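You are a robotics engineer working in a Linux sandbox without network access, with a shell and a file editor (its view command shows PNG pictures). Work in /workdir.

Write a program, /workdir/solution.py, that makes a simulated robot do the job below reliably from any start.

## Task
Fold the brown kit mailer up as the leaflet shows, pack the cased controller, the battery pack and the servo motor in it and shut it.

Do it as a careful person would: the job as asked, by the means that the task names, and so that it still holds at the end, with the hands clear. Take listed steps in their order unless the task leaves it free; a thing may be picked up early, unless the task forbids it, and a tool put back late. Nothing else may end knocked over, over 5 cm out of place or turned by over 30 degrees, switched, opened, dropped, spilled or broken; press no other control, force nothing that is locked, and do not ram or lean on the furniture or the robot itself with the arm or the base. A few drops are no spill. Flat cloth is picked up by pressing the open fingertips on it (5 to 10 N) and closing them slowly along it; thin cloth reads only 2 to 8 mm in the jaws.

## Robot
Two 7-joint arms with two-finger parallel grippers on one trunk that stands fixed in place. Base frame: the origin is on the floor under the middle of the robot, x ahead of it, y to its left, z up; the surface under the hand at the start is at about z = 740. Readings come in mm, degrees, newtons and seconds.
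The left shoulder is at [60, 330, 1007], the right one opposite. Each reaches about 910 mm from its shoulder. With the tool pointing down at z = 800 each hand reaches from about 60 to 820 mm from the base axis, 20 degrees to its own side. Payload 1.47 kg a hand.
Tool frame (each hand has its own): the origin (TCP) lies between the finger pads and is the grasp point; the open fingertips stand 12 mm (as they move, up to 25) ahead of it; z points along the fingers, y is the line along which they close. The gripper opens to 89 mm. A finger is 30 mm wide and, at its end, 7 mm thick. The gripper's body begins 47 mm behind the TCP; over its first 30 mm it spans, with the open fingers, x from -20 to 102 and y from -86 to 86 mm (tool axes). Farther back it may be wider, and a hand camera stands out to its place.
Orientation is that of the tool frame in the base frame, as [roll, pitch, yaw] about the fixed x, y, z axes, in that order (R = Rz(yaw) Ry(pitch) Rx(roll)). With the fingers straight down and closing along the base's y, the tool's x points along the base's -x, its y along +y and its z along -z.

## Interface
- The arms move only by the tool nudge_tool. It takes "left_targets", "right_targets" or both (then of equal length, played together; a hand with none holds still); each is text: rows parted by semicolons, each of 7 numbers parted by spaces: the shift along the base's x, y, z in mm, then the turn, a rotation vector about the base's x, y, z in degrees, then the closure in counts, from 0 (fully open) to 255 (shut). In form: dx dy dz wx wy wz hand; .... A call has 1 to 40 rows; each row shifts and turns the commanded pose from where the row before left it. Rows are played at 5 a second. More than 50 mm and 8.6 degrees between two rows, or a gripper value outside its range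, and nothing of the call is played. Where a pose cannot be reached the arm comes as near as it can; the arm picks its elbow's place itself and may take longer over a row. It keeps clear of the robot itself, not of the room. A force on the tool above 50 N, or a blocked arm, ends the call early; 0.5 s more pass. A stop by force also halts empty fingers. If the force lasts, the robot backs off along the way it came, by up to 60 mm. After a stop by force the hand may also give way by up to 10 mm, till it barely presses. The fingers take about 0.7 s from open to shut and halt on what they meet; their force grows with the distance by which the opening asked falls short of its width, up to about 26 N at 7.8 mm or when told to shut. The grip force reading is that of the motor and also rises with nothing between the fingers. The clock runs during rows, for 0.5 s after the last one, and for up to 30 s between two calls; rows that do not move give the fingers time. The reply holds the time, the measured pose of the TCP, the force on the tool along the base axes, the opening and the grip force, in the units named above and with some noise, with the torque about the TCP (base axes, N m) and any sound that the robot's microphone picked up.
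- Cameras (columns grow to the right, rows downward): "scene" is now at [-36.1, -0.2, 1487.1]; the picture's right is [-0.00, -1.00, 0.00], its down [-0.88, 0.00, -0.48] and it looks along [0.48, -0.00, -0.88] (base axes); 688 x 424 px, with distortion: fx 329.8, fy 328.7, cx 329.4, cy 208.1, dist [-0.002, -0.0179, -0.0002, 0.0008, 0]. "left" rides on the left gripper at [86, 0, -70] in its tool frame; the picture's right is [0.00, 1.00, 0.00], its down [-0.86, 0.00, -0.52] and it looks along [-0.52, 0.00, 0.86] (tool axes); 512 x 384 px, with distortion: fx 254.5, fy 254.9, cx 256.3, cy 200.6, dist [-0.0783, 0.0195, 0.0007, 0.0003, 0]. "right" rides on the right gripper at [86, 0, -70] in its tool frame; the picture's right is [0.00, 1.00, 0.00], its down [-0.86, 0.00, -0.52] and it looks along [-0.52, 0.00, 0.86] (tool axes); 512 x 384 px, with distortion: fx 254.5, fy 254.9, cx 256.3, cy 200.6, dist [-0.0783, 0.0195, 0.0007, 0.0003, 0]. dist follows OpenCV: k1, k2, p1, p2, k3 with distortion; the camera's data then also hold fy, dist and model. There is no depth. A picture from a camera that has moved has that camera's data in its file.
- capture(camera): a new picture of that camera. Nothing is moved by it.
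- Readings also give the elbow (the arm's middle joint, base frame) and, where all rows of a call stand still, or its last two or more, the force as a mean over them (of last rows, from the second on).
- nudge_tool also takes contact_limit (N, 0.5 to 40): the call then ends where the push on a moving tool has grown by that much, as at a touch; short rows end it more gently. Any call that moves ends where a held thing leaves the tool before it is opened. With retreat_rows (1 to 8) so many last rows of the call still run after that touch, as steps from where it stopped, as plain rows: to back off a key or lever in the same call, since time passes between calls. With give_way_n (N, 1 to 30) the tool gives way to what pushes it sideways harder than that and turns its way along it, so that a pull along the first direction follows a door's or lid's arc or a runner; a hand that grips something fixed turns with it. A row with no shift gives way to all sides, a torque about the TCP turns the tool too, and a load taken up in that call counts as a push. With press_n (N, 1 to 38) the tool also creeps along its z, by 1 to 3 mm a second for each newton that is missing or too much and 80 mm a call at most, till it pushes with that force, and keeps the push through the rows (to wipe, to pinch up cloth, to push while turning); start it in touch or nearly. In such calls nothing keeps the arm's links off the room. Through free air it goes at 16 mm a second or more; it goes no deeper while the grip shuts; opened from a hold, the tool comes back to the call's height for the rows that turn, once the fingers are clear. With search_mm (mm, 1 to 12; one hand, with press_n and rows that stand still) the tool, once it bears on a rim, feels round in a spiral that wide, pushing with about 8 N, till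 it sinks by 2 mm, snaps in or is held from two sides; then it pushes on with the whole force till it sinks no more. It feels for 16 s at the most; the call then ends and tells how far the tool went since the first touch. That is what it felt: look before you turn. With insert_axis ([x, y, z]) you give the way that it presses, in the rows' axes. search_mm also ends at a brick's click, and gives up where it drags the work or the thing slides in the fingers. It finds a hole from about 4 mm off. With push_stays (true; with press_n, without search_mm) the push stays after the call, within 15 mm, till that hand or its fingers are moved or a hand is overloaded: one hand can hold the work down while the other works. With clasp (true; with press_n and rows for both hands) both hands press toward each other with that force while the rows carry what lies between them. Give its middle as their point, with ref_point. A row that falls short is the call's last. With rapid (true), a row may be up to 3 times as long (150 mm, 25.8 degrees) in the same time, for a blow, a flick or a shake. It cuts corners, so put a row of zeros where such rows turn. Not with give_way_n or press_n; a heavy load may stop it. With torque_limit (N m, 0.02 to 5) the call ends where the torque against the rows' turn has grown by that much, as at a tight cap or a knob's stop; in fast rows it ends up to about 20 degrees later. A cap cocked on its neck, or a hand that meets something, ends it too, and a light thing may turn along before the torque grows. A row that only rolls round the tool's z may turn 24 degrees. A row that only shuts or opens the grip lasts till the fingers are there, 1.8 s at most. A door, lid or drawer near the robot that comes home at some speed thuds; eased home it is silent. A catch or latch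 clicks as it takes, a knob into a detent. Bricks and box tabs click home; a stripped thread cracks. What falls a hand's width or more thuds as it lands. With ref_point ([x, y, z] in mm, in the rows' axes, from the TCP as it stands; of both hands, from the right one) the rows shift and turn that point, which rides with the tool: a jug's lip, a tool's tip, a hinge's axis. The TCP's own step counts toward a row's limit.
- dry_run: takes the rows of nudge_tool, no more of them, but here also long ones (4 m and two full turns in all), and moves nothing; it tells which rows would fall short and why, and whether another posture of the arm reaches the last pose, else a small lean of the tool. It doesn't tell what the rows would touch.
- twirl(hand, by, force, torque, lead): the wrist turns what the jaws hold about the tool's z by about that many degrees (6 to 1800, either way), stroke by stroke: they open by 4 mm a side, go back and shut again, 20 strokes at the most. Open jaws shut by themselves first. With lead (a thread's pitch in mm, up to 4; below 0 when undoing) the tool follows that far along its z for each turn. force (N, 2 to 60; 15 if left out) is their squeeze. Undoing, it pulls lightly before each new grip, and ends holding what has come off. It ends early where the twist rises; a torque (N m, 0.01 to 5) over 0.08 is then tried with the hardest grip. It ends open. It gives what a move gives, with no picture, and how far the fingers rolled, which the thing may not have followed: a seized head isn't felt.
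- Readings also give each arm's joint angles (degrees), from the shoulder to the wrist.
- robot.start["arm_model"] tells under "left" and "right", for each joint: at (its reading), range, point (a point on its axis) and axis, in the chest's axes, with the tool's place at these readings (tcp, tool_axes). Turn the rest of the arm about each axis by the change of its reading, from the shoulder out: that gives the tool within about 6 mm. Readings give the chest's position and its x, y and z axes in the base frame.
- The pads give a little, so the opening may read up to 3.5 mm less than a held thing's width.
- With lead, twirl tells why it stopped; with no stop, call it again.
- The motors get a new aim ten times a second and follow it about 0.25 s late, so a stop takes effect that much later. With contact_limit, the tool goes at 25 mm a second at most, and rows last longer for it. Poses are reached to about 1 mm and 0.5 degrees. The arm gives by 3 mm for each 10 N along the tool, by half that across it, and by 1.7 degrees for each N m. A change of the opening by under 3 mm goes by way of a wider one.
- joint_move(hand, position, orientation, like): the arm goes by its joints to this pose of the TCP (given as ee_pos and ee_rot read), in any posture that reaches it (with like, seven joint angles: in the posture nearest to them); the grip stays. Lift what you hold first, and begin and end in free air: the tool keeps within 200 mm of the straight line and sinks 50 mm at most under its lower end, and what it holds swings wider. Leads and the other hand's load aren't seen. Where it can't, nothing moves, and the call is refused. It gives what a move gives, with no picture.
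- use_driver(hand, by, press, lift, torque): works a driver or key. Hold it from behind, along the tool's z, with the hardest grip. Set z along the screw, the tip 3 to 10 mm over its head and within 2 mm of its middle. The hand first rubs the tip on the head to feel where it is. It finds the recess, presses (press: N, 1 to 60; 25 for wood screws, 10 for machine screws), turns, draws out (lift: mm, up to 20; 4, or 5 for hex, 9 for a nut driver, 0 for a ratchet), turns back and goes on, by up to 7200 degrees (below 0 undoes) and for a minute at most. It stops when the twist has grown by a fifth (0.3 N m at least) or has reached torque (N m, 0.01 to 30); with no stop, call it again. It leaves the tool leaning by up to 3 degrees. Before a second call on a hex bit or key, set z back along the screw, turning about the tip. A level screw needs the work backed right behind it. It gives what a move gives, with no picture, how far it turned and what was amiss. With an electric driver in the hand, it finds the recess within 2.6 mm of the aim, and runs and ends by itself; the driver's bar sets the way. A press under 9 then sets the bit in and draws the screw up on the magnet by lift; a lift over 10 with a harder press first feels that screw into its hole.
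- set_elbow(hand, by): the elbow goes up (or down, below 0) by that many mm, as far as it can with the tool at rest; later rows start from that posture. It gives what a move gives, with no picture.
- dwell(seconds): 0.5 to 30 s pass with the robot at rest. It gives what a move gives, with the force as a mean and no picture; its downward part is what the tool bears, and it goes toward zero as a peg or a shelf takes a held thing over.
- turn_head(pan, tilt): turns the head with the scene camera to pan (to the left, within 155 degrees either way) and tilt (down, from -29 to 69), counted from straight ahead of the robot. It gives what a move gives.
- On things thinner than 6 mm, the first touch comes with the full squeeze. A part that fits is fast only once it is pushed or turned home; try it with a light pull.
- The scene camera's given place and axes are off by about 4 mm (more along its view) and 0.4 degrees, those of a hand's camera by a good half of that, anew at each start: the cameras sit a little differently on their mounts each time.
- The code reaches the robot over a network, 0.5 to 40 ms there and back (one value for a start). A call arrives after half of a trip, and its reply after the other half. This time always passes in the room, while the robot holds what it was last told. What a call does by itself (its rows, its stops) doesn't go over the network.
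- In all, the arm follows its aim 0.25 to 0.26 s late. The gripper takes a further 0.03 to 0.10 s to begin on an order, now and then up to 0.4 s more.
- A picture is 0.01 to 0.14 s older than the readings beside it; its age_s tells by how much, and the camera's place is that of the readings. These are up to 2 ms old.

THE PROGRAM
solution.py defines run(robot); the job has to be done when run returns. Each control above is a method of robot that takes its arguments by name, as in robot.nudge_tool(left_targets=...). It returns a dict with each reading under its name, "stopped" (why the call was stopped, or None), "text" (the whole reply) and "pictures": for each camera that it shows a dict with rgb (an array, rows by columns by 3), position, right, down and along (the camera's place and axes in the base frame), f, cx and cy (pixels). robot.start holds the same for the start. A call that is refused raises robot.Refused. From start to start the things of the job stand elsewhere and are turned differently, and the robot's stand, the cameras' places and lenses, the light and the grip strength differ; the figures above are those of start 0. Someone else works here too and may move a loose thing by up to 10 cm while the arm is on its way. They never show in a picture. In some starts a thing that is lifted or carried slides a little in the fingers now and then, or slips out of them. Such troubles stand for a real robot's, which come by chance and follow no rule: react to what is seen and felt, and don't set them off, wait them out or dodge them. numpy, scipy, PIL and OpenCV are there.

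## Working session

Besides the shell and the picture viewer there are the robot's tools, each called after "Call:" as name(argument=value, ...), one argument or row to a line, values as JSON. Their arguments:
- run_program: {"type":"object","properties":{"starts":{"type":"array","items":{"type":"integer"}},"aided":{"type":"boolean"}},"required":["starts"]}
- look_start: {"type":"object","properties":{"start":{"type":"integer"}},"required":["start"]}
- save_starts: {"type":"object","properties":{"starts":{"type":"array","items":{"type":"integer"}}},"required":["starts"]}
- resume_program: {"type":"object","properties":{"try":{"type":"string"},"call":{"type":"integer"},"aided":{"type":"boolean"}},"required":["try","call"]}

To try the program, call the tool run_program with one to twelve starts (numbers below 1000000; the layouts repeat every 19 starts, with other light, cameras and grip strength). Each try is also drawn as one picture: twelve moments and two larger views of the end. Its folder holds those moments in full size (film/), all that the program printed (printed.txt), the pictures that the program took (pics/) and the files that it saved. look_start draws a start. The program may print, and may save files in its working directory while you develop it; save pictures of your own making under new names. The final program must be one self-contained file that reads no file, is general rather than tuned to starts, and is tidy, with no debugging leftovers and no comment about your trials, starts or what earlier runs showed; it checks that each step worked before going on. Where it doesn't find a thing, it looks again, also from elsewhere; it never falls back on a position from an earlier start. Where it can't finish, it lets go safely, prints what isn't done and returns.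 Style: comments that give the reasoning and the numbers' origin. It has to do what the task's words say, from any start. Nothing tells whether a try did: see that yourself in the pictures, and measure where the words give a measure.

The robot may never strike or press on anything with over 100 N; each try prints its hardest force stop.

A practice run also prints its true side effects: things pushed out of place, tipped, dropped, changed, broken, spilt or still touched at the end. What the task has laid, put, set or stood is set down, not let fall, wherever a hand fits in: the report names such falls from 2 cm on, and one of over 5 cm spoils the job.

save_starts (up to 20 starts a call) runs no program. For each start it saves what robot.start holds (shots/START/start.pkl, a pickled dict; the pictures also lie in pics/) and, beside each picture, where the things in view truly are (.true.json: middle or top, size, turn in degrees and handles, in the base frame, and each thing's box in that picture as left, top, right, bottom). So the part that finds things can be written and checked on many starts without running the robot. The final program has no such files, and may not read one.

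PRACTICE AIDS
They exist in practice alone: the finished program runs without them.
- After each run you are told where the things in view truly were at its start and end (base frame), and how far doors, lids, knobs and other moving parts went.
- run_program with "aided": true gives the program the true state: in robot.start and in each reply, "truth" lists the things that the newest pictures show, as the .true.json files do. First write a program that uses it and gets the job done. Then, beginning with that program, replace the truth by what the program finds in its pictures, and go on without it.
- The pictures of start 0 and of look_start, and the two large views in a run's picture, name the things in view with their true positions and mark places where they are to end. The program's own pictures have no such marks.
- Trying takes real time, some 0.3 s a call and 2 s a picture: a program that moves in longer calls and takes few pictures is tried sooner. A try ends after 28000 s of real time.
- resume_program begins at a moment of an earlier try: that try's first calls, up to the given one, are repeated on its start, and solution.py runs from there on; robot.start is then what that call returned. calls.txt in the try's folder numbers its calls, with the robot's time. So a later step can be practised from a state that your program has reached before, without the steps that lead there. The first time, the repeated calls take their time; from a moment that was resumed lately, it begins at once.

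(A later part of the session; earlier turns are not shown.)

```bash
cd /workdir; ls; ls dev; cmp solution.py dev/solution_065.py && echo same; wc solution.py
```

```text
dev
pics
runs
shots
solution.py
start0
bak062
core.py
core_v1.py
core_v2.py
crop.py
e1.py
e10.py
e2.py
e2_backlift.py
e3.py
e4.py
e5.py
e6.py
e7.py
e8.py
e9.py
ed.py
ends.py
f.sh
fake.py
fold.py
harness.py
harness_v1.py
job.py
kin.py
l.sh
lib0.py
lib1.py
m.py
main.py
mk.py
mk.sh
mont.py
parts.py
parts_v1.py
pk.py
rect.py
s.sh
solution_065.py
stages.py
stages_v1.py
stages_v2.py
top.py
vision.py
vision_v1.py
vt.py
vt1.py
x.py
y.py
same
 1127  7965 58643 solution.py
```

```bash
cd /workdir; sed -n 1,420p solution.py
```

```text
"""Folds the kit mailer as its leaflet shows, packs the three parts in it and shuts it.

A jointed model of the blank is fitted to the pictures; it tells where the mailer is and how far each
crease is folded. One hand holds the card while the other folds it, along paths given in the mailer's
own frame. Each step checks its result by sight, touch or sound, and is done again if that is wrong.
Lengths are in mm, angles in degrees and forces in N.
"""
import re
from collections import namedtuple
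from contextlib import suppress

import cv2
import numpy as np
from numpy.linalg import norm
from scipy.optimize import least_squares
from scipy.spatial.transform import Rotation

LEFT, RIGHT = 1, -1  # the sign of y on each hand's side
NAME = {LEFT: "left", RIGHT: "right"}
# From the robot's description: x and y of the shoulders, and the height of the table.
SHOULDER, TABLE = {LEFT: (60, 330), RIGHT: (60, -330)}, 740
# Measured on the mailer: the card's thickness, half the base's depth and width, and the walls' height.
CARD, HALF_X, HALF_Y, WALL = 2.9, 56.5, 103.3, 65

# Measured on the parts: the area that shows in colour from above, the label's length and the size.
Part = namedtuple("Part", "name colour coloured_area label length width height")
CONTROLLER = Part("cased controller", "blue", 72 * 46, 53, 72, 46, 18)
BATTERY = Part("battery pack", "green", 56 * 52, 41, 56, 52, 17)
SERVO = Part("servo motor", "yellow", 32 * 15, 32, 54, 43, 20)
PARTS = CONTROLLER, BATTERY, SERVO


# ---------------------------------------------------------------- poses and motion


def vec(*values):
    return np.array(values, float)


def sin(degrees):
    return np.sin(np.radians(degrees))


def cos(degrees):
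    return np.cos(np.radians(degrees))


def turn(x=0.0, y=0.0, z=0.0):
    """Matrix of a rotation vector given in degrees."""
    return Rotation.from_rotvec([x, y, z], degrees=True).as_matrix()


def pose(x, y, z, cam, lean=(0, 0), gap=0, side=LEFT):
    """A hand's pose: the point between its fingertips, the azimuth on which its camera
    stands out, the lean of its body toward +x and +y, and the opening.
    With side=RIGHT the pose is mirrored in the plane y = 0."""
    return vec(x, side * y, z, side * cam, lean[0], side * lean[1], gap)


def shifted(p, x=0.0, y=0.0, z=0.0, gap=None):
    q = p + vec(x, y, z, 0, 0, 0, 0)
    if gap is not None:
        q[6] = gap
    return q


def attitude(p):
    """The tool's axes in a pose."""
    return turn(-p[5], p[4]) @ turn(z=p[3]) @ np.diag([1.0, -1.0, -1.0])


def tip_ahead(gap):
    """The fingers ride on 55 mm links: their tips are 12 mm (open) to 24.5 mm ahead of the TCP."""
    return np.sqrt(55.0 ** 2 - (gap / 2 - 9.0) ** 2) - 29.9


class Frame:
    """A level frame on the table, given in the robot's base frame."""

    def __init__(self, x=0.0, y=0.0, yaw=0.0):
        self.origin, self.yaw, self.axes = vec(x, y, TABLE), yaw, turn(z=yaw)

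    def to_base(self, p):
        return np.r_[self.origin + self.axes @ p[:3], p[3] + self.yaw, self.axes[:2, :2] @ p[4:6], p[6]]

    def from_base(self, p):
        return np.r_[(p[:3] - self.origin) @ self.axes, p[3] - self.yaw, p[4:6] @ self.axes[:2, :2], p[6]]


class Trouble(Exception):
    """A step did not work."""


class Arms:
    """Moves the fingertips along paths given in self.frame."""

    def __init__(self, robot):
        self.robot, self.reading = robot, robot.start
        self.frame = Frame()
        self.heard = ""
        self.aim = {}
        for hand in NAME:
            self.aim[hand] = self._measured(hand, min(self.opening(hand), 89))

    def opening(self, hand):
        return self.reading[NAME[hand] + "_gripper_width"]

    def _base_force(self, hand):
        name = NAME[hand]
        return np.array(self.reading.get(name + "_mean force", self.reading[name + "_ft_force"]))

    def force(self, hand):
        return self._base_force(hand) @ self.frame.axes

    @staticmethod
    def _unwrapped(hand, p):
        # The last joint cannot pass the azimuth at which the camera points back along the
        # forearm, some 145 degrees to the hand's own side, so azimuths are counted from there.
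        p[3] = hand * ((hand * p[3] - 145) % 360 - 215)
        return p

    def _measured(self, hand, gap, unloaded=True):
        """The pose in the last reading; if `unloaded`, as it would be with no force on the hand."""
        axes = Rotation.from_euler("xyz", self.reading[NAME[hand] + "_ee_rot"], degrees=True).as_matrix()
        tip = self.reading[NAME[hand] + "_ee_pos"] + axes[:, 2] * tip_ahead(gap)
        if unloaded:
            # The arm gives 0.3 mm/N along the tool and half that across it.
            tip = tip - axes @ (self._base_force(hand) @ axes * vec(0.15, 0.15, 0.3))
        up = -axes[:, 2]
        level = max(np.hypot(up[0], up[1]), 1e-9)
        lean = up[:2] / level * np.degrees(np.arctan2(level, up[2]))
        cam = turn(lean[1], -lean[0]) @ axes[:, 0]
        return self._unwrapped(hand, np.r_[tip, np.degrees(np.arctan2(cam[1], cam[0])), lean, gap])

    def at(self, hand):
        """The pose that the hand was last told to take."""
        return self.frame.from_base(self.aim[hand])

    def tip(self, hand):
        """Where the fingertips really are."""
        return self.frame.from_base(self._measured(hand, self.opening(hand), unloaded=False))[:3]

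    def _steps(self, hands, goals, step):
        """Cuts the way through the goals (goals by hands by 7) into the poses of single rows,
        which turn by 7.5 of the 8.6 degrees allowed."""
        steps = [np.array([self.aim[hand] for hand in hands])]
        for goal in goals:
            change = goal - steps[-1]
            count = max(norm(change[:, :3], axis=1).max() / step, norm(change[:, 3:6], axis=1).max() / 7.5)
            steps += list(np.linspace(steps[-1], goal, max(int(np.ceil(count - 0.05)), 1) + 1)[1:])
        return np.array(steps[1:])

    @staticmethod
    def _row(p, q):
        before, after = attitude(p), attitude(q)
        shift = q[:3] - after[:, 2] * tip_ahead(q[6]) - p[:3] + before[:, 2] * tip_ahead(p[6])
        spin = Rotation.from_matrix(after @ before.T).as_rotvec(degrees=True)
        return "%.3f %.3f %.3f %.3f %.3f %.3f %d" % (*shift, *spin, round(255 * (1 - q[6] / 89)))

    def move_both(self, paths, step=28, rest=0, carrying=False, **options):
        """Plays a path (a pose or a list of poses) for each hand, at most `step` mm a row,
        then `rest` still rows, in calls of 40 rows. Returns whether a contact_limit ended it."""
        paths = {hand: np.atleast_2d(path) for hand, path in paths.items()}
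        steps = np.array([[self._unwrapped(hand, self.frame.to_base(path[min(i, len(path) - 1)]))
                           for hand, path in paths.items()] for i in range(max(map(len, paths.values())) + rest)])
        while len(steps):
            steps = self._steps(paths, steps, step)
            targets = {}
            for i, hand in enumerate(paths):
                way = [self.aim[hand], *steps[:40, i]]
                targets[NAME[hand] + "_targets"] = ";".join(map(self._row, way, way[1:]))
            self.reading = self.robot.nudge_tool(**targets, **options)
            self.heard += self.reading["text"]
            stopped, short = self.reading["stopped"], "out of reach" in self.reading["text"]
            last_row = re.search(r"in row (\d+)", stopped or "")
            played = min(max(int(last_row[1]), 1) if last_row else 40, len(steps))
            self.aim.update(zip(paths, steps[played - 1]))
            # Rows are relative, so the aim is taken anew from the readings wherever they tell it.
            for hand in NAME if stopped else paths:
                now = self._measured(hand, self.aim[hand][6], unloaded=not stopped)
                if stopped or short or (rest and played == len(steps) and norm(self.force(hand)) < 2.2):
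                    self.aim[hand] = now
                elif "press_n" in options:
                    self.aim[hand][:3] = now[:3]
            steps = steps[played:]
            if stopped and "left the tool" in stopped and not carrying:
                continue  # card that gives way between the fingers reads like a lost load
            if short or (stopped and ("contact_limit" not in options or "left the tool" in stopped)):
                raise Trouble(stopped or "a pose is out of reach")
            if stopped:
                return True
        return False

    def move(self, hand, path, step=28, rest=0, **options):
        return self.move_both({hand: path}, step, rest, **options)

    def reach(self, hand, path, step=28):
        """Moves through free air, and makes up for any error that earlier pressing has left in the aim."""
        self.move(hand, path, step, rest=1)
        if norm(self.at(hand)[:3] - path[-1][:3]) > 1.5:
            self.move(hand, path[-1], rest=1)

    def wait(self, hand, seconds):
        self.move(hand, self.at(hand), rest=round(5 * seconds) - 1)

    def press(self, hand, newtons, along=(0, 0, -1), path=None, step=28, rest=6):
        """Pushes with a set force, standing still or along a short path."""
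        axis = self.frame.axes @ along / norm(along)
        self.move(hand, self.at(hand) if path is None else path, step, rest,
                  press_n=newtons, insert_axis=axis.tolist())

    def unwind(self, hand):
        """Brings an arm to its plain posture: elbow up and the last joint in mid range."""
        self.reading = self.robot.joint_move(hand=NAME[hand], position=[420, hand * 300, 1020],
                                             orientation=[180, 0, 0], like=[5, -20, 0, 128, 0, 72, 5])
        self.aim[hand] = self._measured(hand, self.aim[hand][6])


# ---------------------------------------------------------------- the mailer's shape

def _panels():
    """The blank, measured from pictures of it. X runs from the middle of the base to the lid
    and Y to the left. Each panel is a convex outline with the creases between it and the base;
    a crease is (name, the axis that crosses it, its place on that axis)."""
    def strip(x0, x1, y0, y1):
        return [(x0, y0), (x1, y0), (x1, y1), (x0, y1)]

    front, back = [("front", 0, -HALF_X)], [("back", 0, HALF_X)]
    lid = [("lid", 0, HALF_X + WALL)] + back
    flap = [(230.5, 88), (268, 88), (283, 82), (288.6, 68)]
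    panels = [(strip(-HALF_X, HALF_X, -HALF_Y, HALF_Y), []), (strip(-121, -HALF_X, -100, 100), front),
              (strip(HALF_X, 121.5, -100, 100), back), (strip(121.5, 230.5, -92, 92), lid),
              (flap + [(x, -y) for x, y in flap], [("flap", 0, 230.5)] + lid)]
    ear = np.array([(58.5, 100), (118, 100), (118, 128), (104, 152), (58.5, 152)])
    wing = [(226, 92), (205, 147), (172, 147), (145, 132), (128, 110), (123, 92)]
    for side, name in NAME.items():
        outer = [(name + " outer", 1, side * HALF_Y)]
        top = [(name + " top", 1, side * 168.3)] + outer
        panels += [(np.array(outline) * (1, side), creases) for outline, creases in (
            (ear * (-1, 1), [(name + " front ear", 1, side * 100)] + front),
            (ear, [(name + " back ear", 1, side * 100)] + back),
            (wing, [(name + " wing", 1, side * 92)] + lid),
            (strip(-HALF_X, HALF_X, HALF_Y, 168.3), outer), (strip(-HALF_X, HALF_X, 168.3, 175.2), top),
            (strip(-52, 52, 175.2, 238), [(name + " inner", 1, side * 175.2)] + top))]
    return panels


PANELS = _panels()


def corners(state):
    """The corners of both faces of each panel in the base frame, for a dict of the mailer's
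    x, y, yaw, crease angles and "rock", by which the whole tips about the back crease."""
    solids, axes = [], turn(z=state["yaw"])
    for outline, creases in PANELS:
        p = np.array([(x, y, z) for x, y in outline for z in (-CARD / 2, CARD / 2)])
        for name, axis, place in creases + [("rock", 0, HALF_X)]:
            angle = state.get(name, 0) * np.sign(place)
            u, z = p[:, axis] - place, p[:, 2].copy()
            p[:, axis], p[:, 2] = place + u * cos(angle) - z * sin(angle), u * sin(angle) + z * cos(angle)
        solids.append(p @ axes.T + vec(state["x"], state["y"], TABLE + CARD / 2))
    return solids


# ---------------------------------------------------------------- pictures

class View:
    """One picture with the lens's distortion taken out. `state` holds, under (camera, 0..5),
    how far the camera sits off its given place (mm) and axes (degrees)."""

    def __init__(self, camera, picture):
        self.camera = camera
        self.position = np.array(picture["position"])
        self.axes = np.array([picture["right"], picture["down"], picture["along"]])
        self.focal, self.centre = vec(picture["f"], picture["fy"]), vec(picture["cx"], picture["cy"])
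        lens = np.array([[picture["f"], 0, picture["cx"]], [0, picture["fy"], picture["cy"]], [0, 0, 1]])
        self.rgb = cv2.undistort(np.float32(picture["rgb"]), lens, np.array(picture["dist"], float))
        # In any light, greenness is 0.07 to 0.11 on the table and under 0.03 on card, wall and robot.
        # Redness is 0.22 higher on card than on the table, whose own value tells the colour cast.
        red, green, blue = np.moveaxis(cv2.GaussianBlur(self.rgb, (0, 0), 0.7) + 5, 2, 0)
        greenness = cv2.blur((2 * green - red - blue) / (2 * green + red + blue), (3, 3))
        redness = (red - green) / (red + green)
        redness -= np.median(np.r_[redness[abs(greenness - 0.09) < 0.03], -0.13])
        self.table = (abs(redness) < 0.07) & (greenness > 0.04)
        # The floor and the leaflet's drawings have the card's colour too, so only what is seen
        # within the table's outline and borders on the table counts.
        top = cv2.morphologyEx(np.uint8(self.table), cv2.MORPH_OPEN, np.ones((5, 5)))
        border = cv2.dilate(top, np.ones((7, 7))) > 0
        if top.any():
            cv2.fillConvexPoly(top, cv2.convexHull(cv2.findNonZero(top)), 1)
        patches = cv2.connectedComponents(top & (redness > 0.16))[1]
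        self.card = (patches > 0) & np.isin(patches, patches[border])

    def project(self, points, state):
        error = [state.get((self.camera, i), 0) for i in range(6)]
        q = (points - self.position) @ self.axes.T @ turn(*error[3:]) + error[:3]
        return q[..., :2] / np.maximum(q[..., 2:], 1) * self.focal + self.centre

    @staticmethod
    def sample(image, pixels):
        return cv2.remap(np.float32(image), np.float32(pixels), None, cv2.INTER_LINEAR)

    def plan(self, image, state, middle, half, mm):
        """The image laid on a level square round `middle`: rows run along x, columns along y."""
        steps = np.arange(-half, half + mm / 2, mm)
        grid = np.stack(np.meshgrid(steps, steps, 0, indexing="ij"), -1)[:, :, 0]
        return self.sample(image, self.project(grid + middle, state))

    def silhouette(self, state):
        mask = np.zeros(self.card.shape, np.uint8)
        for solid in corners(state):
            cv2.fillConvexPoly(mask, cv2.convexHull(np.int32(16 * self.project(solid, state))), 1, shift=4)
        return mask

    def misfit(self, state):
        """The share of the expected shape in which bare table shows."""
        inside = cv2.erode(self.silhouette(state), np.ones((3, 3)))
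        return (inside & self.table).sum() / (inside.sum() + 1)

    def edges(self, state, reach):
        """Seeks the border of card and table within `reach` mm of the expected outline. Gives, for
        each find, the two corners of its edge, the share of the way between them, the edge's normal
        (in mm per pixel) and the pixel."""
        solids, probes, first = corners(state), [], 0
        points = np.vstack(solids)
        pixels = self.project(points, state)
        scale = (points - self.position) @ self.axes[2] / self.focal[0]
        for solid in solids:
            hull = first + cv2.convexHull(np.float32(pixels[first:first + len(solid)]), returnPoints=False)[:, 0]
            first += len(solid)
            for i, j in zip(hull, np.roll(hull, -1)):
                if min(scale[i], scale[j]) > 0.1 and norm(pixels[j] - pixels[i]) > 3:
                    probes += [(i, j, w) for w in np.linspace(0, 1, int(norm(points[j] - points[i]) / 5) + 1)[1:-1]]
        i, j, w = np.reshape(probes, (-1, 3)).T
        i, j, w = i.astype(int), j.astype(int), w[:, None]
        along = pixels[j] - pixels[i]
        normal, at = along[:, ::-1] * (1, -1) / norm(along, axis=1, keepdims=True), pixels[i] + w * along
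        size = (scale[i] + scale[j])[:, None] / 2
        steps = np.arange(-24, 24.1, 0.5)
        lines = at[:, None] + steps[:, None] * normal[:, None]
        red, card, table = (self.sample(image, lines) for image in (self.rgb @ vec(1, -1, 0), self.card, self.table))
        # The border lies where the colour is midway between that 2.5 pixels to either side.
        excess = red[:, 5:-5] - (red[:, :-10] + red[:, 10:]) / 2
        offset = steps[5:-6] + 0.5 * excess[:, :-1] / np.maximum(excess[:, :-1] - excess[:, 1:], 1e-6)
        good = (excess[:, :-1] > 0) & (excess[:, 1:] <= 0) & (card[:, :-11] > 0.9) & (table[:, 10:-1] > 0.9)
        # An edge counts only where no other panel is expected 2 to 3.5 pixels beyond it.
        beyond = self.sample(self.silhouette(state), lines[:, np.isin(steps, (2, 3.5))]).sum(1, keepdims=True)
        good &= (abs(offset) * size < reach + size) & (beyond < 0.3)
        best = np.argmax(good * (1000 + red[:, 3:-8] - red[:, 8:-3]), axis=1)
        found = at + np.take_along_axis(offset, best[:, None], 1) * normal
        return [x[good.any(1)] for x in (i, j, w, normal * size, found)]


def fit(views, state, free, reaches=(12, 6, 3)):
    """Adjusts the entries of `state` named in `free` (with the spread expected of each) until the
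    mailer's outline lies on the pictures. Gives the new state and the length of outline matched."""
    names, spread = list(free), vec(*free.values())
    prior = values = vec(*[state.get(name, 0) for name in names])

    def misses(values):
        trial = {**state, **dict(zip(names, values))}
        points, parts = np.vstack(corners(trial)), []
        for view, (i, j, w, normal, found) in zip(views, finds):
            pixels = view.project(points, trial)
            parts.append((((1 - w) * pixels[i] + w * pixels[j] - found) * normal).sum(1))
        return np.concatenate(parts)

    for reach in reaches:
        finds = [view.edges(state, reach) for view in views]
        soft = reach / 4  # larger misses are taken for false finds and hardly count
        values = least_squares(lambda v: np.r_[soft * np.arctan(misses(v) / soft) / 2, (v - prior) / spread],
                               values, x_scale=spread, ftol=1e-4).x
        state = {**state, **dict(zip(names, values))}
    return state, 5 * (abs(misses(values)) < 2).sum()


def blobs(mask):
    """The outlines in a mask as arrays of (row, column), the largest first."""
    outlines = cv2.findContours(np.uint8(mask), cv2.RETR_EXTERNAL, cv2.CHAIN_APPROX_NONE)[0]
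    return [np.ascontiguousarray(o[:, 0, ::-1]) for o in sorted(outlines, key=cv2.contourArea, reverse=True)]


def seek_mailer(view, state):
    """Slides and turns the mailer's shape over the whole table till card is inside and table round it."""
    middle, best = vec(450, 0, TABLE), (-np.inf,)
    seen = view.plan(np.float32(view.card) - view.table, state, middle, 600, 4)
    for yaw in range(-90, 91, 4):
        shape = view.plan(view.silhouette({**state, "yaw": yaw}), state, vec(state["x"], state["y"], TABLE), 340, 4)
        ring = cv2.dilate(shape, np.ones((11, 11))) - shape
        score = cv2.filter2D(seen, -1, shape / (shape.sum() + 1) - ring / (ring.sum() + 1))
        best = max(best, (score.max(), *np.unravel_index(score.argmax(), score.shape), yaw))
    return {**state, "x": middle[0] - 600 + 4 * best[1], "y": middle[1] - 600 + 4 * best[2], "yaw": best[3]}


def crease_angle(views, state, name):
    """The angle of one crease that best explains the pictures; the expected one where they cannot tell."""
    seen = np.concatenate([(np.float32(view.card) - view.table).ravel() for view in views])

    def score(angle):
        shape = np.concatenate([view.silhouette({**state, name: angle}).ravel() for view in views])
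        return seen @ shape - abs(angle - state.get(name, 0))
    return max(range(0, 111, 5), key=score)


def table_outline(view, state):
    middle = vec(600, 0, TABLE)
    green = cv2.morphologyEx(view.plan(view.table, state, middle, 900, 3), cv2.MORPH_OPEN, np.ones((7, 7)))
    parts = [part for part in blobs(green > 0.5) if cv2.contourArea(part) > 5000]
    return np.float32(3 * cv2.convexHull(np.vstack(parts))[:, 0] - 900 + middle[:2])


def label_near(view, state, part, near):
    """Each part bears a label, 15 mm wide, along its middle. Gives its x, y and direction,
    and how well it stands out."""
    mm, half, best = 0.8, 52, (-np.inf,)
    red, green, blue = np.moveaxis(cv2.blur(view.plan(view.rgb, state, near, half, mm), (3, 3)) + 8, 2, 0)
    # Glare makes a case as bright as its label, but a trace of its tint stays.
    tint = {"blue": np.log(blue / red), "green": np.log(green ** 2 / (red * blue)),
            "yellow": (blue - red) / 150}[part.colour]
    tint = np.log(np.maximum(tint - np.percentile(tint[45:-45, 45:-45], 10), 0) + 0.15)
```

```bash
cd /workdir; sed -n 420,800p solution.py
```

```text
    tint = np.log(np.maximum(tint - np.percentile(tint[45:-45, 45:-45], 10), 0) + 0.15)
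    x, y = mm * np.mgrid[-40:41, -40:41]
    for angle in range(0, 180, 2):
        outside = np.maximum(abs(x * cos(angle) + y * sin(angle)) - part.label / 2,
                             abs(y * cos(angle) - x * sin(angle)) - 7.5)
        label = np.clip(0.5 - outside, 0, 1)
        ring = np.clip(4.5 - outside, 0, 1) - label
        score = cv2.matchTemplate(np.float32(tint), np.float32(ring / ring.sum() - label / label.sum()), cv2.TM_CCORR)
        best = max(best, (score.max(), *np.unravel_index(score.argmax(), score.shape), angle))
    return vec(*(near[:2] - half + mm * (40 + vec(*best[1:3]))), best[3]), best[0]


def spots_like(view, state, part, near, within):
    """Yields (x, y, direction of the long side) for whatever has the part's colour and size."""
    mm, middle = within / 300, vec(*near[:2], TABLE + part.height)
    red, green, blue = np.moveaxis(view.plan(view.rgb, state, middle, within, mm) + 8, 2, 0)
    colour = {"blue": (blue > 1.35 * green) & (blue > 1.8 * red),
              "green": (green > 1.35 * blue) & (green > 1.45 * red),
              "yellow": (green > 1.75 * blue) & (red > green) & (green > 50)}[part.colour]
    size = int(6 / mm) | 1  # print up to 6 mm wide does not split a patch
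    for outline in blobs(cv2.morphologyEx(np.uint8(colour), cv2.MORPH_CLOSE, np.ones((size, size)))):
        hull = cv2.convexHull(outline)
        if 0.4 < cv2.contourArea(hull) * mm ** 2 / part.coloured_area < 1.9:  # partly hidden, or with its sides
            centre = middle + vec(*(mm * vec(*cv2.minAreaRect(hull)[0]) - within), 0)
            spot, contrast = label_near(view, state, part, centre)
            if contrast > 0.42:  # midway between plain blue furniture and a label in glare
                yield spot


# ---------------------------------------------------------------- keeping track of things

# What a fit may adjust, with the spread expected of each; that of the cameras' mounts is the robot's own figure.
PLACE = {"x": 10, "y": 10, "yaw": 3}
MOUNTS = {(camera, i): spread if i < 3 else spread / 10
          for camera, spread in (("scene", 3), ("left", 1.8), ("right", 1.8)) for i in range(6)}
CREASES = dict.fromkeys(["front", "back", "lid", "flap"] + [
    f"{side} {panel}" for side in NAME.values() for panel in ("front ear", "back ear", "wing")], 6)


class Job(Arms):
    """The robot with what it has seen. self.frame is the mailer's unless a part is being handled."""

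    def __init__(self, robot):
        super().__init__(robot)
        self.state = {"x": 450, "y": 0, "yaw": 0}
        self.views, self.table, self.loaded = {}, None, None

    def note(self, changes):
        """Records what is known of the mailer, and takes its frame for the next moves."""
        self.state = {**self.state, **changes}
        self.frame = Frame(self.state["x"], self.state["y"], self.state["yaw"])

    def angle(self, crease):
        return self.state.get(crease, 0)

    def look(self, camera):
        self.views[camera] = View(camera, self.robot.capture(camera=camera)["pictures"][camera])
        return self.views[camera]

    def overview(self):
        """A picture of the whole table, with the hands out of the way."""
        self.frame = Frame()
        for hand in NAME:
            self.unwind(hand)
        self.move_both({hand: pose(300, 450, 260, 0, side=hand) for hand in NAME}, step=45, rest=1)
        return self.look("scene")

    def hover(self, cam):
        """Pictures from both hands, held over the mailer's two sides. They turn only half as far
        as the mailer is turned, which keeps both of them in reach."""
        self.frame = Frame(self.state["x"], self.state["y"], self.state["yaw"] / 2)
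        # The flap on the raised lid shows only from higher up.
        height = 290 if self.angle("flap") > 20 + self.angle("lid") else 195
        self.move_both({hand: pose(20, 195, height, cam, gap=89, side=hand) for hand in NAME}, step=45, rest=2)
        return [self.look(name) for name in NAME.values()]

    def survey(self):
        """Finds the table and the flat blank. Five pictures of that known shape also tell how each
        camera sits on its mount, which brings the error from 10 mm down to 1 mm."""
        scene = self.overview()
        self.note(fit([scene], seek_mailer(scene, self.state), PLACE)[0])
        if scene.misfit(self.state) > 0.04:
            self.robot.turn_head(pan=np.degrees(np.arctan2(self.state["y"], self.state["x"])), tilt=58)
            raise Trouble("the flat mailer is not to be seen")
        views = [scene] + self.hover(-90) + self.hover(90)
        state = fit(views, self.state, {**PLACE, **MOUNTS}, (16, 8, 4, 3))[0]
        if max(view.misfit(state) for view in views) > 0.04:
            raise Trouble("the pictures of the flat mailer do not agree")
        self.note(state)
        self.views["scene"], self.table = scene, table_outline(scene, state)

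    def locate(self, views=None, creases=()):
        """Finds the mailer anew, first near where it was, then all over the table. The angles of
        `creases` are sought over their whole range."""
        views = views or [self.look("scene")]
        for everywhere in (False, True):
            state = fit(views, seek_mailer(views[0], self.state) if everywhere else self.state, PLACE, (16, 8))[0]
            for crease in creases:
                state[crease] = crease_angle(views, state, crease)
            shut = state.get("lid", 0) >= 85  # then the outline tells nothing more of the creases
            state, matched = fit(views, state, PLACE if shut else {**PLACE, **CREASES, "rock": 1})
            if matched > 150 and views[0].misfit(state) < 0.03:
                return self.note(state)
        raise Trouble("the mailer does not look as it should")

    def inspect(self, creases=()):
        """Looks at the mailer with all three cameras. The hands must be clear of it."""
        def up_and_out(hand):
            x, y, z, cam = self.at(hand)[:4]
            return pose(x, hand * max(hand * y, 195), max(z, 195), cam, gap=self.at(hand)[6])

        self.move_both({hand: up_and_out(hand) for hand in NAME}, step=45)
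        for hand in NAME:
            self.unwind(hand)
        from_above = self.hover(90)
        self.locate([self.look("scene")] + from_above, creases)

    def confirm(self, angles, slack=20):
        """Checks that creases rest no more than `slack` degrees short of the given angles."""
        self.note(angles)
        self.inspect(angles)
        for crease, angle in angles.items():
            if self.angle(crease) < angle - slack:
                raise Trouble(f"the {crease} crease has sprung back to {self.angle(crease):.0f} degrees")

    def edge(self):
        """The x of the table's near edge."""
        return self.table[:, 0].min()

    def inside_table(self, spot):
        """How far a spot lies inside the table's outline."""
        return cv2.pointPolygonTest(self.table, (spot[0], spot[1]), True)

    def from_mailer(self, spot):
        """X and Y of a spot in the mailer's frame."""
        return (spot[:2] - vec(self.state["x"], self.state["y"])) @ turn(z=self.state["yaw"])[:2, :2]

    def spots(self, view, part, near=(500, 0), within=690):
        """Where a picture shows that part on the table, the nearest find first."""
        finds = [spot for spot in spots_like(view, self.state, part, near, within) if self.inside_table(spot) > 0]
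        return sorted(finds, key=lambda spot: norm(spot[:2] - near[:2]))

    def find(self, part):
        """Where a part lies on the table: from the last picture, else with the hands out of the way
        and then with the head turned."""
        def pictures():
            yield self.views["scene"]
            yield self.overview()
            for pan in (30, -30):
                self.robot.turn_head(pan=pan, tilt=58)
                view = self.look("scene")
                self.robot.turn_head(pan=0, tilt=58)
                yield view

        for view in pictures():
            for spot in self.spots(view, part):
                return spot
        raise Trouble(f"the {part.name} is not to be seen")


# ---------------------------------------------------------------- ways to hold card

def let_go(job, hand):
    """Opens a little and backs out along the fingers, though never toward the leaflet."""
    opened = shifted(job.at(hand), z=2, gap=np.clip(job.opening(hand) + 6, 24, 89))
    x, y, z, cam, _, lean, gap = opened
    job.move(hand, [opened] * 3 + [pose(x, y + 90 * sin(lean), z + 90 * cos(lean), cam, (0, lean), gap)], step=18)


def hold_down(job, hand, p, newtons):
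    """Presses flat card on the table with both fingertips; p is the pose at z = 0."""
    axes = attitude(p)
    touch = CARD + 15 * abs(axes[2, 0]) + (p[6] / 2 + 7) * abs(axes[2, 1])  # a fingertip is 30 by 7 mm
    job.reach(hand, [shifted(p, z=50), shifted(p, z=touch + 12), shifted(p, z=touch + 2)])
    job.press(hand, newtons, axes[:, 2] + vec(0, 0, -1), rest=8)


def check_pinch(job, hand, what):
    """The opening must read about one thickness of card."""
    if not 1.2 < job.opening(hand) < 6:
        raise Trouble(f"the fingers have missed the {what}")


def bring(job, hand, x, y, grip_y=70, lean=12, height=27):
    """Pinches the raised front wall and slides the mailer to (x, y), square to the robot."""
    grip = pose(-HALF_X - 1, grip_y, height, 90, (0, lean), 0, hand)
    job.move(hand, [shifted(grip, y=hand * 60, z=140, gap=30), shifted(grip, z=80, gap=30), shifted(grip, gap=30)])
    job.move(hand, grip, rest=2)
    check_pinch(job, hand, "front wall")
    job.note({"x": x, "y": y, "yaw": 0, "front": 90, "rock": 0})
    job.move(hand, grip, step=12)


def hold_for_work(job, hand, grip_y=70):
    """Holds the mailer 440 mm ahead, where a hand can lean in from either side without stretching its
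    wrist straight, but on the table and 250 mm from the leaflet, which stands 500 mm behind the edge."""
    bring(job, hand, np.clip(440, job.edge() + 66, job.edge() + 250), 0, grip_y)


def lift_edge(job, hand, inward, radius, start, end, newtons):
    """Lifts an edge by friction: follows its arc from `start` to `end` degrees, 4 mm a row, while
    pushing it toward the crease. Higher up, the push slants down with the panel."""
    angles = start + np.r_[np.zeros(5), 0.2, 0.4, 0.8, 1.5,
                           np.linspace(2.5, end - start, int((end - start) * radius / 230))]
    for first, *others in (angles[:17], angles[16:]):
        path = [shifted(job.at(hand), inward * radius * (cos(first) - cos(t)), 0, radius * (sin(t) - sin(first)))
                for t in others]
        job.press(hand, newtons, vec(inward, 0, -0.8 * sin(first)), path, rest=2)
        # A finger that has lost the edge runs on past the arc and feels nothing push back.
        if inward * (job.at(hand) - path[-1])[0] > 15 or inward * job.force(hand)[0] > -1.2:
            raise Trouble("the card's edge has slipped off the finger")


# ---------------------------------------------------------------- folding
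# A crease keeps little more than half the angle that it was bent to, and most when it is held there
# for some seconds. So whatever is to stand upright is first bent to 140 degrees or more and held.
# Paths are those of the fingertips in the mailer's frame and follow from the panels' sizes.

def leading_hand(job):
    """The hand toward which the lid is turned, as the shoulders see it: the arms do not cross
    if that one works behind."""
    return LEFT if job.state["yaw"] > job.state["y"] / 20 else RIGHT


def fold_front_wall(job):
    """The front crease is too stiff to lift its short wall by friction. So one hand holds the back
    wall, and the other lifts front wall and base as one long lever, then buckles the crease between."""
    holder = leading_hand(job)
    hand, lever = -holder, 121 + HALF_X
    # Both work in one line, beside the thumb notch; a far mailer they take on the holder's side.
    wrist = job.frame.to_base(pose(190, 20, 0, 0, side=hand))
    y = 26 if norm(wrist[:2] - SHOULDER[holder]) < 715 else -55
    hold = pose(82, hand * (y - 6), 0, 0, (22, 0), 36)

    def blade(x, z):
        return pose(x - 7, y, z, -90, (-8, 0), side=hand)

    def on_wall(t, r):
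        return blade(-HALF_X - r * cos(t) - 1.5 * sin(t), 1.5 + r * sin(t) - 1.5 * cos(t))

    # The rubber pad of an open finger is the only thing that grips the edge of card lying flat.
    # The hand leans just enough to keep its other finger off the card.
    catch = pose(-96, y, 0, -90, (-5, 0), 60, hand)
    job.move_both({holder: pose(70, 120, 110, 0, (12, 0), 36, holder), hand: shifted(catch, 20, hand * 60, 120)})
    hold_down(job, holder, hold, 24)
    if job.inside_table(job.frame.to_base(shifted(catch, -30))) < 20:
        # The finger needs table to stand on. The holder drags the blank, as it grips better than the table.
        job.press(holder, 24, path=shifted(job.at(holder), 22), step=3)
        job.note(dict(zip("xy", job.frame.to_base(pose(22, 0, 0, 0)))))
    job.locate()
    if norm(job.tip(holder)[:2] - hold[:2]) > 12:
        raise Trouble("the mailer has been moved")
    if job.angle("back") < 4:
        job.reach(hand, [shifted(catch, z=z) for z in (60, 15, 7)])
        job.press(hand, 2, rest=10)
        for way in (7, 3, 3):
            job.press(hand, 2, path=shifted(job.at(hand), way), step=1, rest=2)
            if job.force(hand)[0] < -2.5:
                break
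        lift_edge(job, hand, 1, lever, 0, 30, 10)
        job.wait(hand, 3.2)
        job.move(hand, [shifted(job.at(hand), -25, 0, -30), shifted(job.at(hand), -55, 0, -35)], step=12)
    # The edge now stays 6 degrees up, and the shut fingers get a deep hold on it.
    job.move(hand, [blade(-135, 45), blade(-127, 15)], step=12, rest=2)
    job.move(hand, blade(-125, 4.5), step=6)
    job.press(hand, 8, (1, 0, 0))
    lift_edge(job, hand, 1, lever, 6, 38, 9)
    job.wait(hand, 2.2)
    # Pushed backward and down from there, the edge folds the wall while the base sinks to the table.
    job.move(hand, [blade(-74, 96), blade(-62, 96), blade(-43, 88), blade(-45, 70), blade(-43, 55),
                    on_wall(120, 53), on_wall(135, 51), on_wall(142, 49)], step=4)
    job.press(hand, 14, vec(0.45, 0, -0.9), rest=39)
    job.move(hand, [on_wall(t, 50) for t in range(135, 74, -15)] + [blade(-88, 55), blade(-88, 120)], step=8)
    let_go(job, holder)
    job.note({"back": 6, "rock": -6})
    job.confirm({"front": 85})


def near_place(job):
    """Where the mailer's lid, lying flat, is both within reach and short of the leaflet. If the
    table's edge keeps it far off, it goes toward the hand that is to lift it."""
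    x = np.clip(345, job.edge() + 66, job.edge() + 180)
    return x, leading_hand(job) * (0.9 * (x - 345) - 20)


def raise_lid(job, hand):
    """Lifts lid and back wall by the rear edge of a wing, 170 mm from the crease, and tips them just
    past upright. They come to rest at 45 degrees, where a finger gets behind them."""
    job.move(hand, pose(150, 230, 200, 90, side=hand))
    bring(job, -hand, *near_place(job), grip_y=-20, lean=0, height=32)
    job.press(-hand, 5, rest=14)
    job.reach(hand, [pose(240, 109, 100, 90, side=hand), pose(240, 109, 6, 90, (5, 0), 0, hand)])
    job.press(hand, 5, (-1, 0, 0), rest=10)
    lift_edge(job, hand, -1, 170, 9, 38, 5)
    # The tip stays 15 mm under the edge. Deeper, the edge would jam on the finger and buckle the lid's crease.
    job.move(hand, [pose(61 + 170 * cos(t), 109, 170 * sin(t) - 14, 90, (5, 0), 0, hand)
                    for t in (44, 52, 62, 74, 86, 96, 104)], step=10, rest=8)
    job.move(hand, [pose(170, 109, 140, 90, side=hand), pose(265, 109, 120, 90, (-5, 0), side=hand)], step=20)
    let_go(job, -hand)
    job.note({"back": 45})


def fold_back_wall(job):
    hand = leading_hand(job)

    def behind(t, r, y=-20, lower=0):
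        return pose(HALF_X + r * cos(t) + 8.5, y, 1.5 + r * sin(t) - lower, 90, side=hand)

    if job.angle("back") < 35:
        raise_lid(job, hand)
    else:
        job.move(hand, pose(265, 170, 150, 90, (-5, 0), side=hand))
    job.move_both({-hand: pose(0, 205, 110, 90, (0, 0), 80, -hand), hand: pose(265, 40, 120, 90, (-5, 0), side=hand)})
    hold_down(job, -hand, pose(0, 207, 0, 90, (0, 3), 80, -hand), 20)
    job.locate(creases=["back"])
    if job.angle("back") < 35:
        raise Trouble("the lid has fallen back")
    # The finger hooks the flap's end, and slides down to the wall itself once the lid is out of its way.
    job.move(hand, [behind(t, 232, y, 25) for t, y in ((50, 40), (60, 40), (75, 30), (90, 20))] + [behind(105, 205, 0)]
             + [behind(t, r) for t, r in ((120, 190), (130, 140), (136, 100), (140, 70), (142, 60))], step=12)
    job.wait(hand, 8)
    job.move(hand, [behind(130, 100), behind(122, 150)] + [behind(t, 215) for t in (115, 100, 85, 72)], step=14)
    job.move(hand, [shifted(job.at(hand), z=50), pose(60, 220, 250, 90, side=hand)])
    let_go(job, -hand)
    job.confirm({"back": 82}, slack=15)


def fold_ears(job, hand):
    """Sweeps both ears of one side in till they nearly lie on their walls."""
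    def rear_pad(x, y, z, lean):
        return pose(x - 18, y, z, 90, (0, lean), 36, hand)

    def blade(x, y, z=22):
        return pose(x, y, z, 90, (0, 12), 0, hand)

    # At the back the hand leans out, or its body would catch the wing above the ear.
    back = [rear_pad(78, 148, 20, 33), rear_pad(48, 146, 20, 33), rear_pad(22, 134, 20, 30),
            rear_pad(17, 112, 18, 18), rear_pad(17, 90, 16, 12), rear_pad(17, 66, 16, 12)]
    front = [blade(-84, 148), blade(-45, 146), blade(-24, 130), blade(-19, 108), blade(-19, 66)]
    hold_for_work(job, -hand)
    job.move(hand, [rear_pad(78, 185, 90, 33), rear_pad(78, 180, 22, 33)])
    job.move(hand, back, step=8, rest=15)
    job.move(hand, back[:1:-1] + [blade(-10, 180), blade(-84, 185)], step=12)
    job.move(hand, front, step=8, rest=12)
    job.move(hand, front[:1:-1] + [blade(-30, 160, 90), blade(-30, 200, 120)], step=12)
    let_go(job, -hand)
    job.confirm({NAME[hand] + " front ear": 83, NAME[hand] + " back ear": 83}, slack=30)


def hold_by_flap(job, hand):
    """Holds the lid upright by its flap. A sagging back wall would tilt its ears into the fold of the
    side wall. The lid is first pushed forward, so that it is sure to come between the open fingers."""
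    def at(x, y, z, gap, lean=0):
        return pose(x, y, z, 90, (lean, 8), gap, hand)

    job.move(hand, [at(175, 170, 205, 0), at(175, 55, 200, 0), at(120, 55, 205, 0)])
    job.move(hand, [at(60, 55, 212, 0), at(90, 55, 222, 0), at(90, 55, 245, 20)], step=12)
    job.move(hand, [at(70, 55, 245, 80)] * 4 + [at(70, 55, 208, 80), at(28, 55, 208, 66, -6)], step=15)
    job.move(hand, [at(40, 55, 208, 30, -6), at(49, 55, 208, 8, -6), at(50, 55, 208, 0, -6)], step=6, rest=3)
    check_pinch(job, hand, "flap")
    job.note({"back": 90})


def astride(inner, outer, z, hand, lean=0):
    """The fingertips at Y = inner and Y = outer, on either side of a side wall and short of the wing."""
    return pose(-20, (inner + outer) / 2, z, -180, (-7, lean), (outer - inner) / cos(lean), hand)


def raise_side_wall(job, hand):
    """Gets under the edge of a flat side wall, stands it up and carries its inner half over the ears."""
    def under(t, cam, lean, deep=18, x=-22):
        half = 15 * abs(sin(cam)) + 7 * abs(cos(cam))
        return pose(x, HALF_Y + 134 * cos(t) - deep * sin(lean) + half * cos(lean),
                    1.5 + 134 * sin(t) - deep * cos(lean) - half * sin(lean), cam, (0, lean), 0, hand)

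    # The holder tips the mailer by 7 degrees, which lifts the edge 40 mm off the table.
    level, first = job.at(-hand), under(16, -90, 40, 14, -10)
    job.move_both({-hand: [level, level + pose(0, 26, 4.5, 0, (0, 7), 0, -hand)],
                   hand: [pose(-10, 270, 100, -90, (0, 15), 0, hand), shifted(first, y=20 * hand)]})
    job.move(hand, [first, under(25, -90, 40, 16, -10), under(35, -90, 40, 16, -10)], step=8)
    job.move_both({-hand: level, hand: under(45, -90, 35, 18, -10)}, step=8)
```

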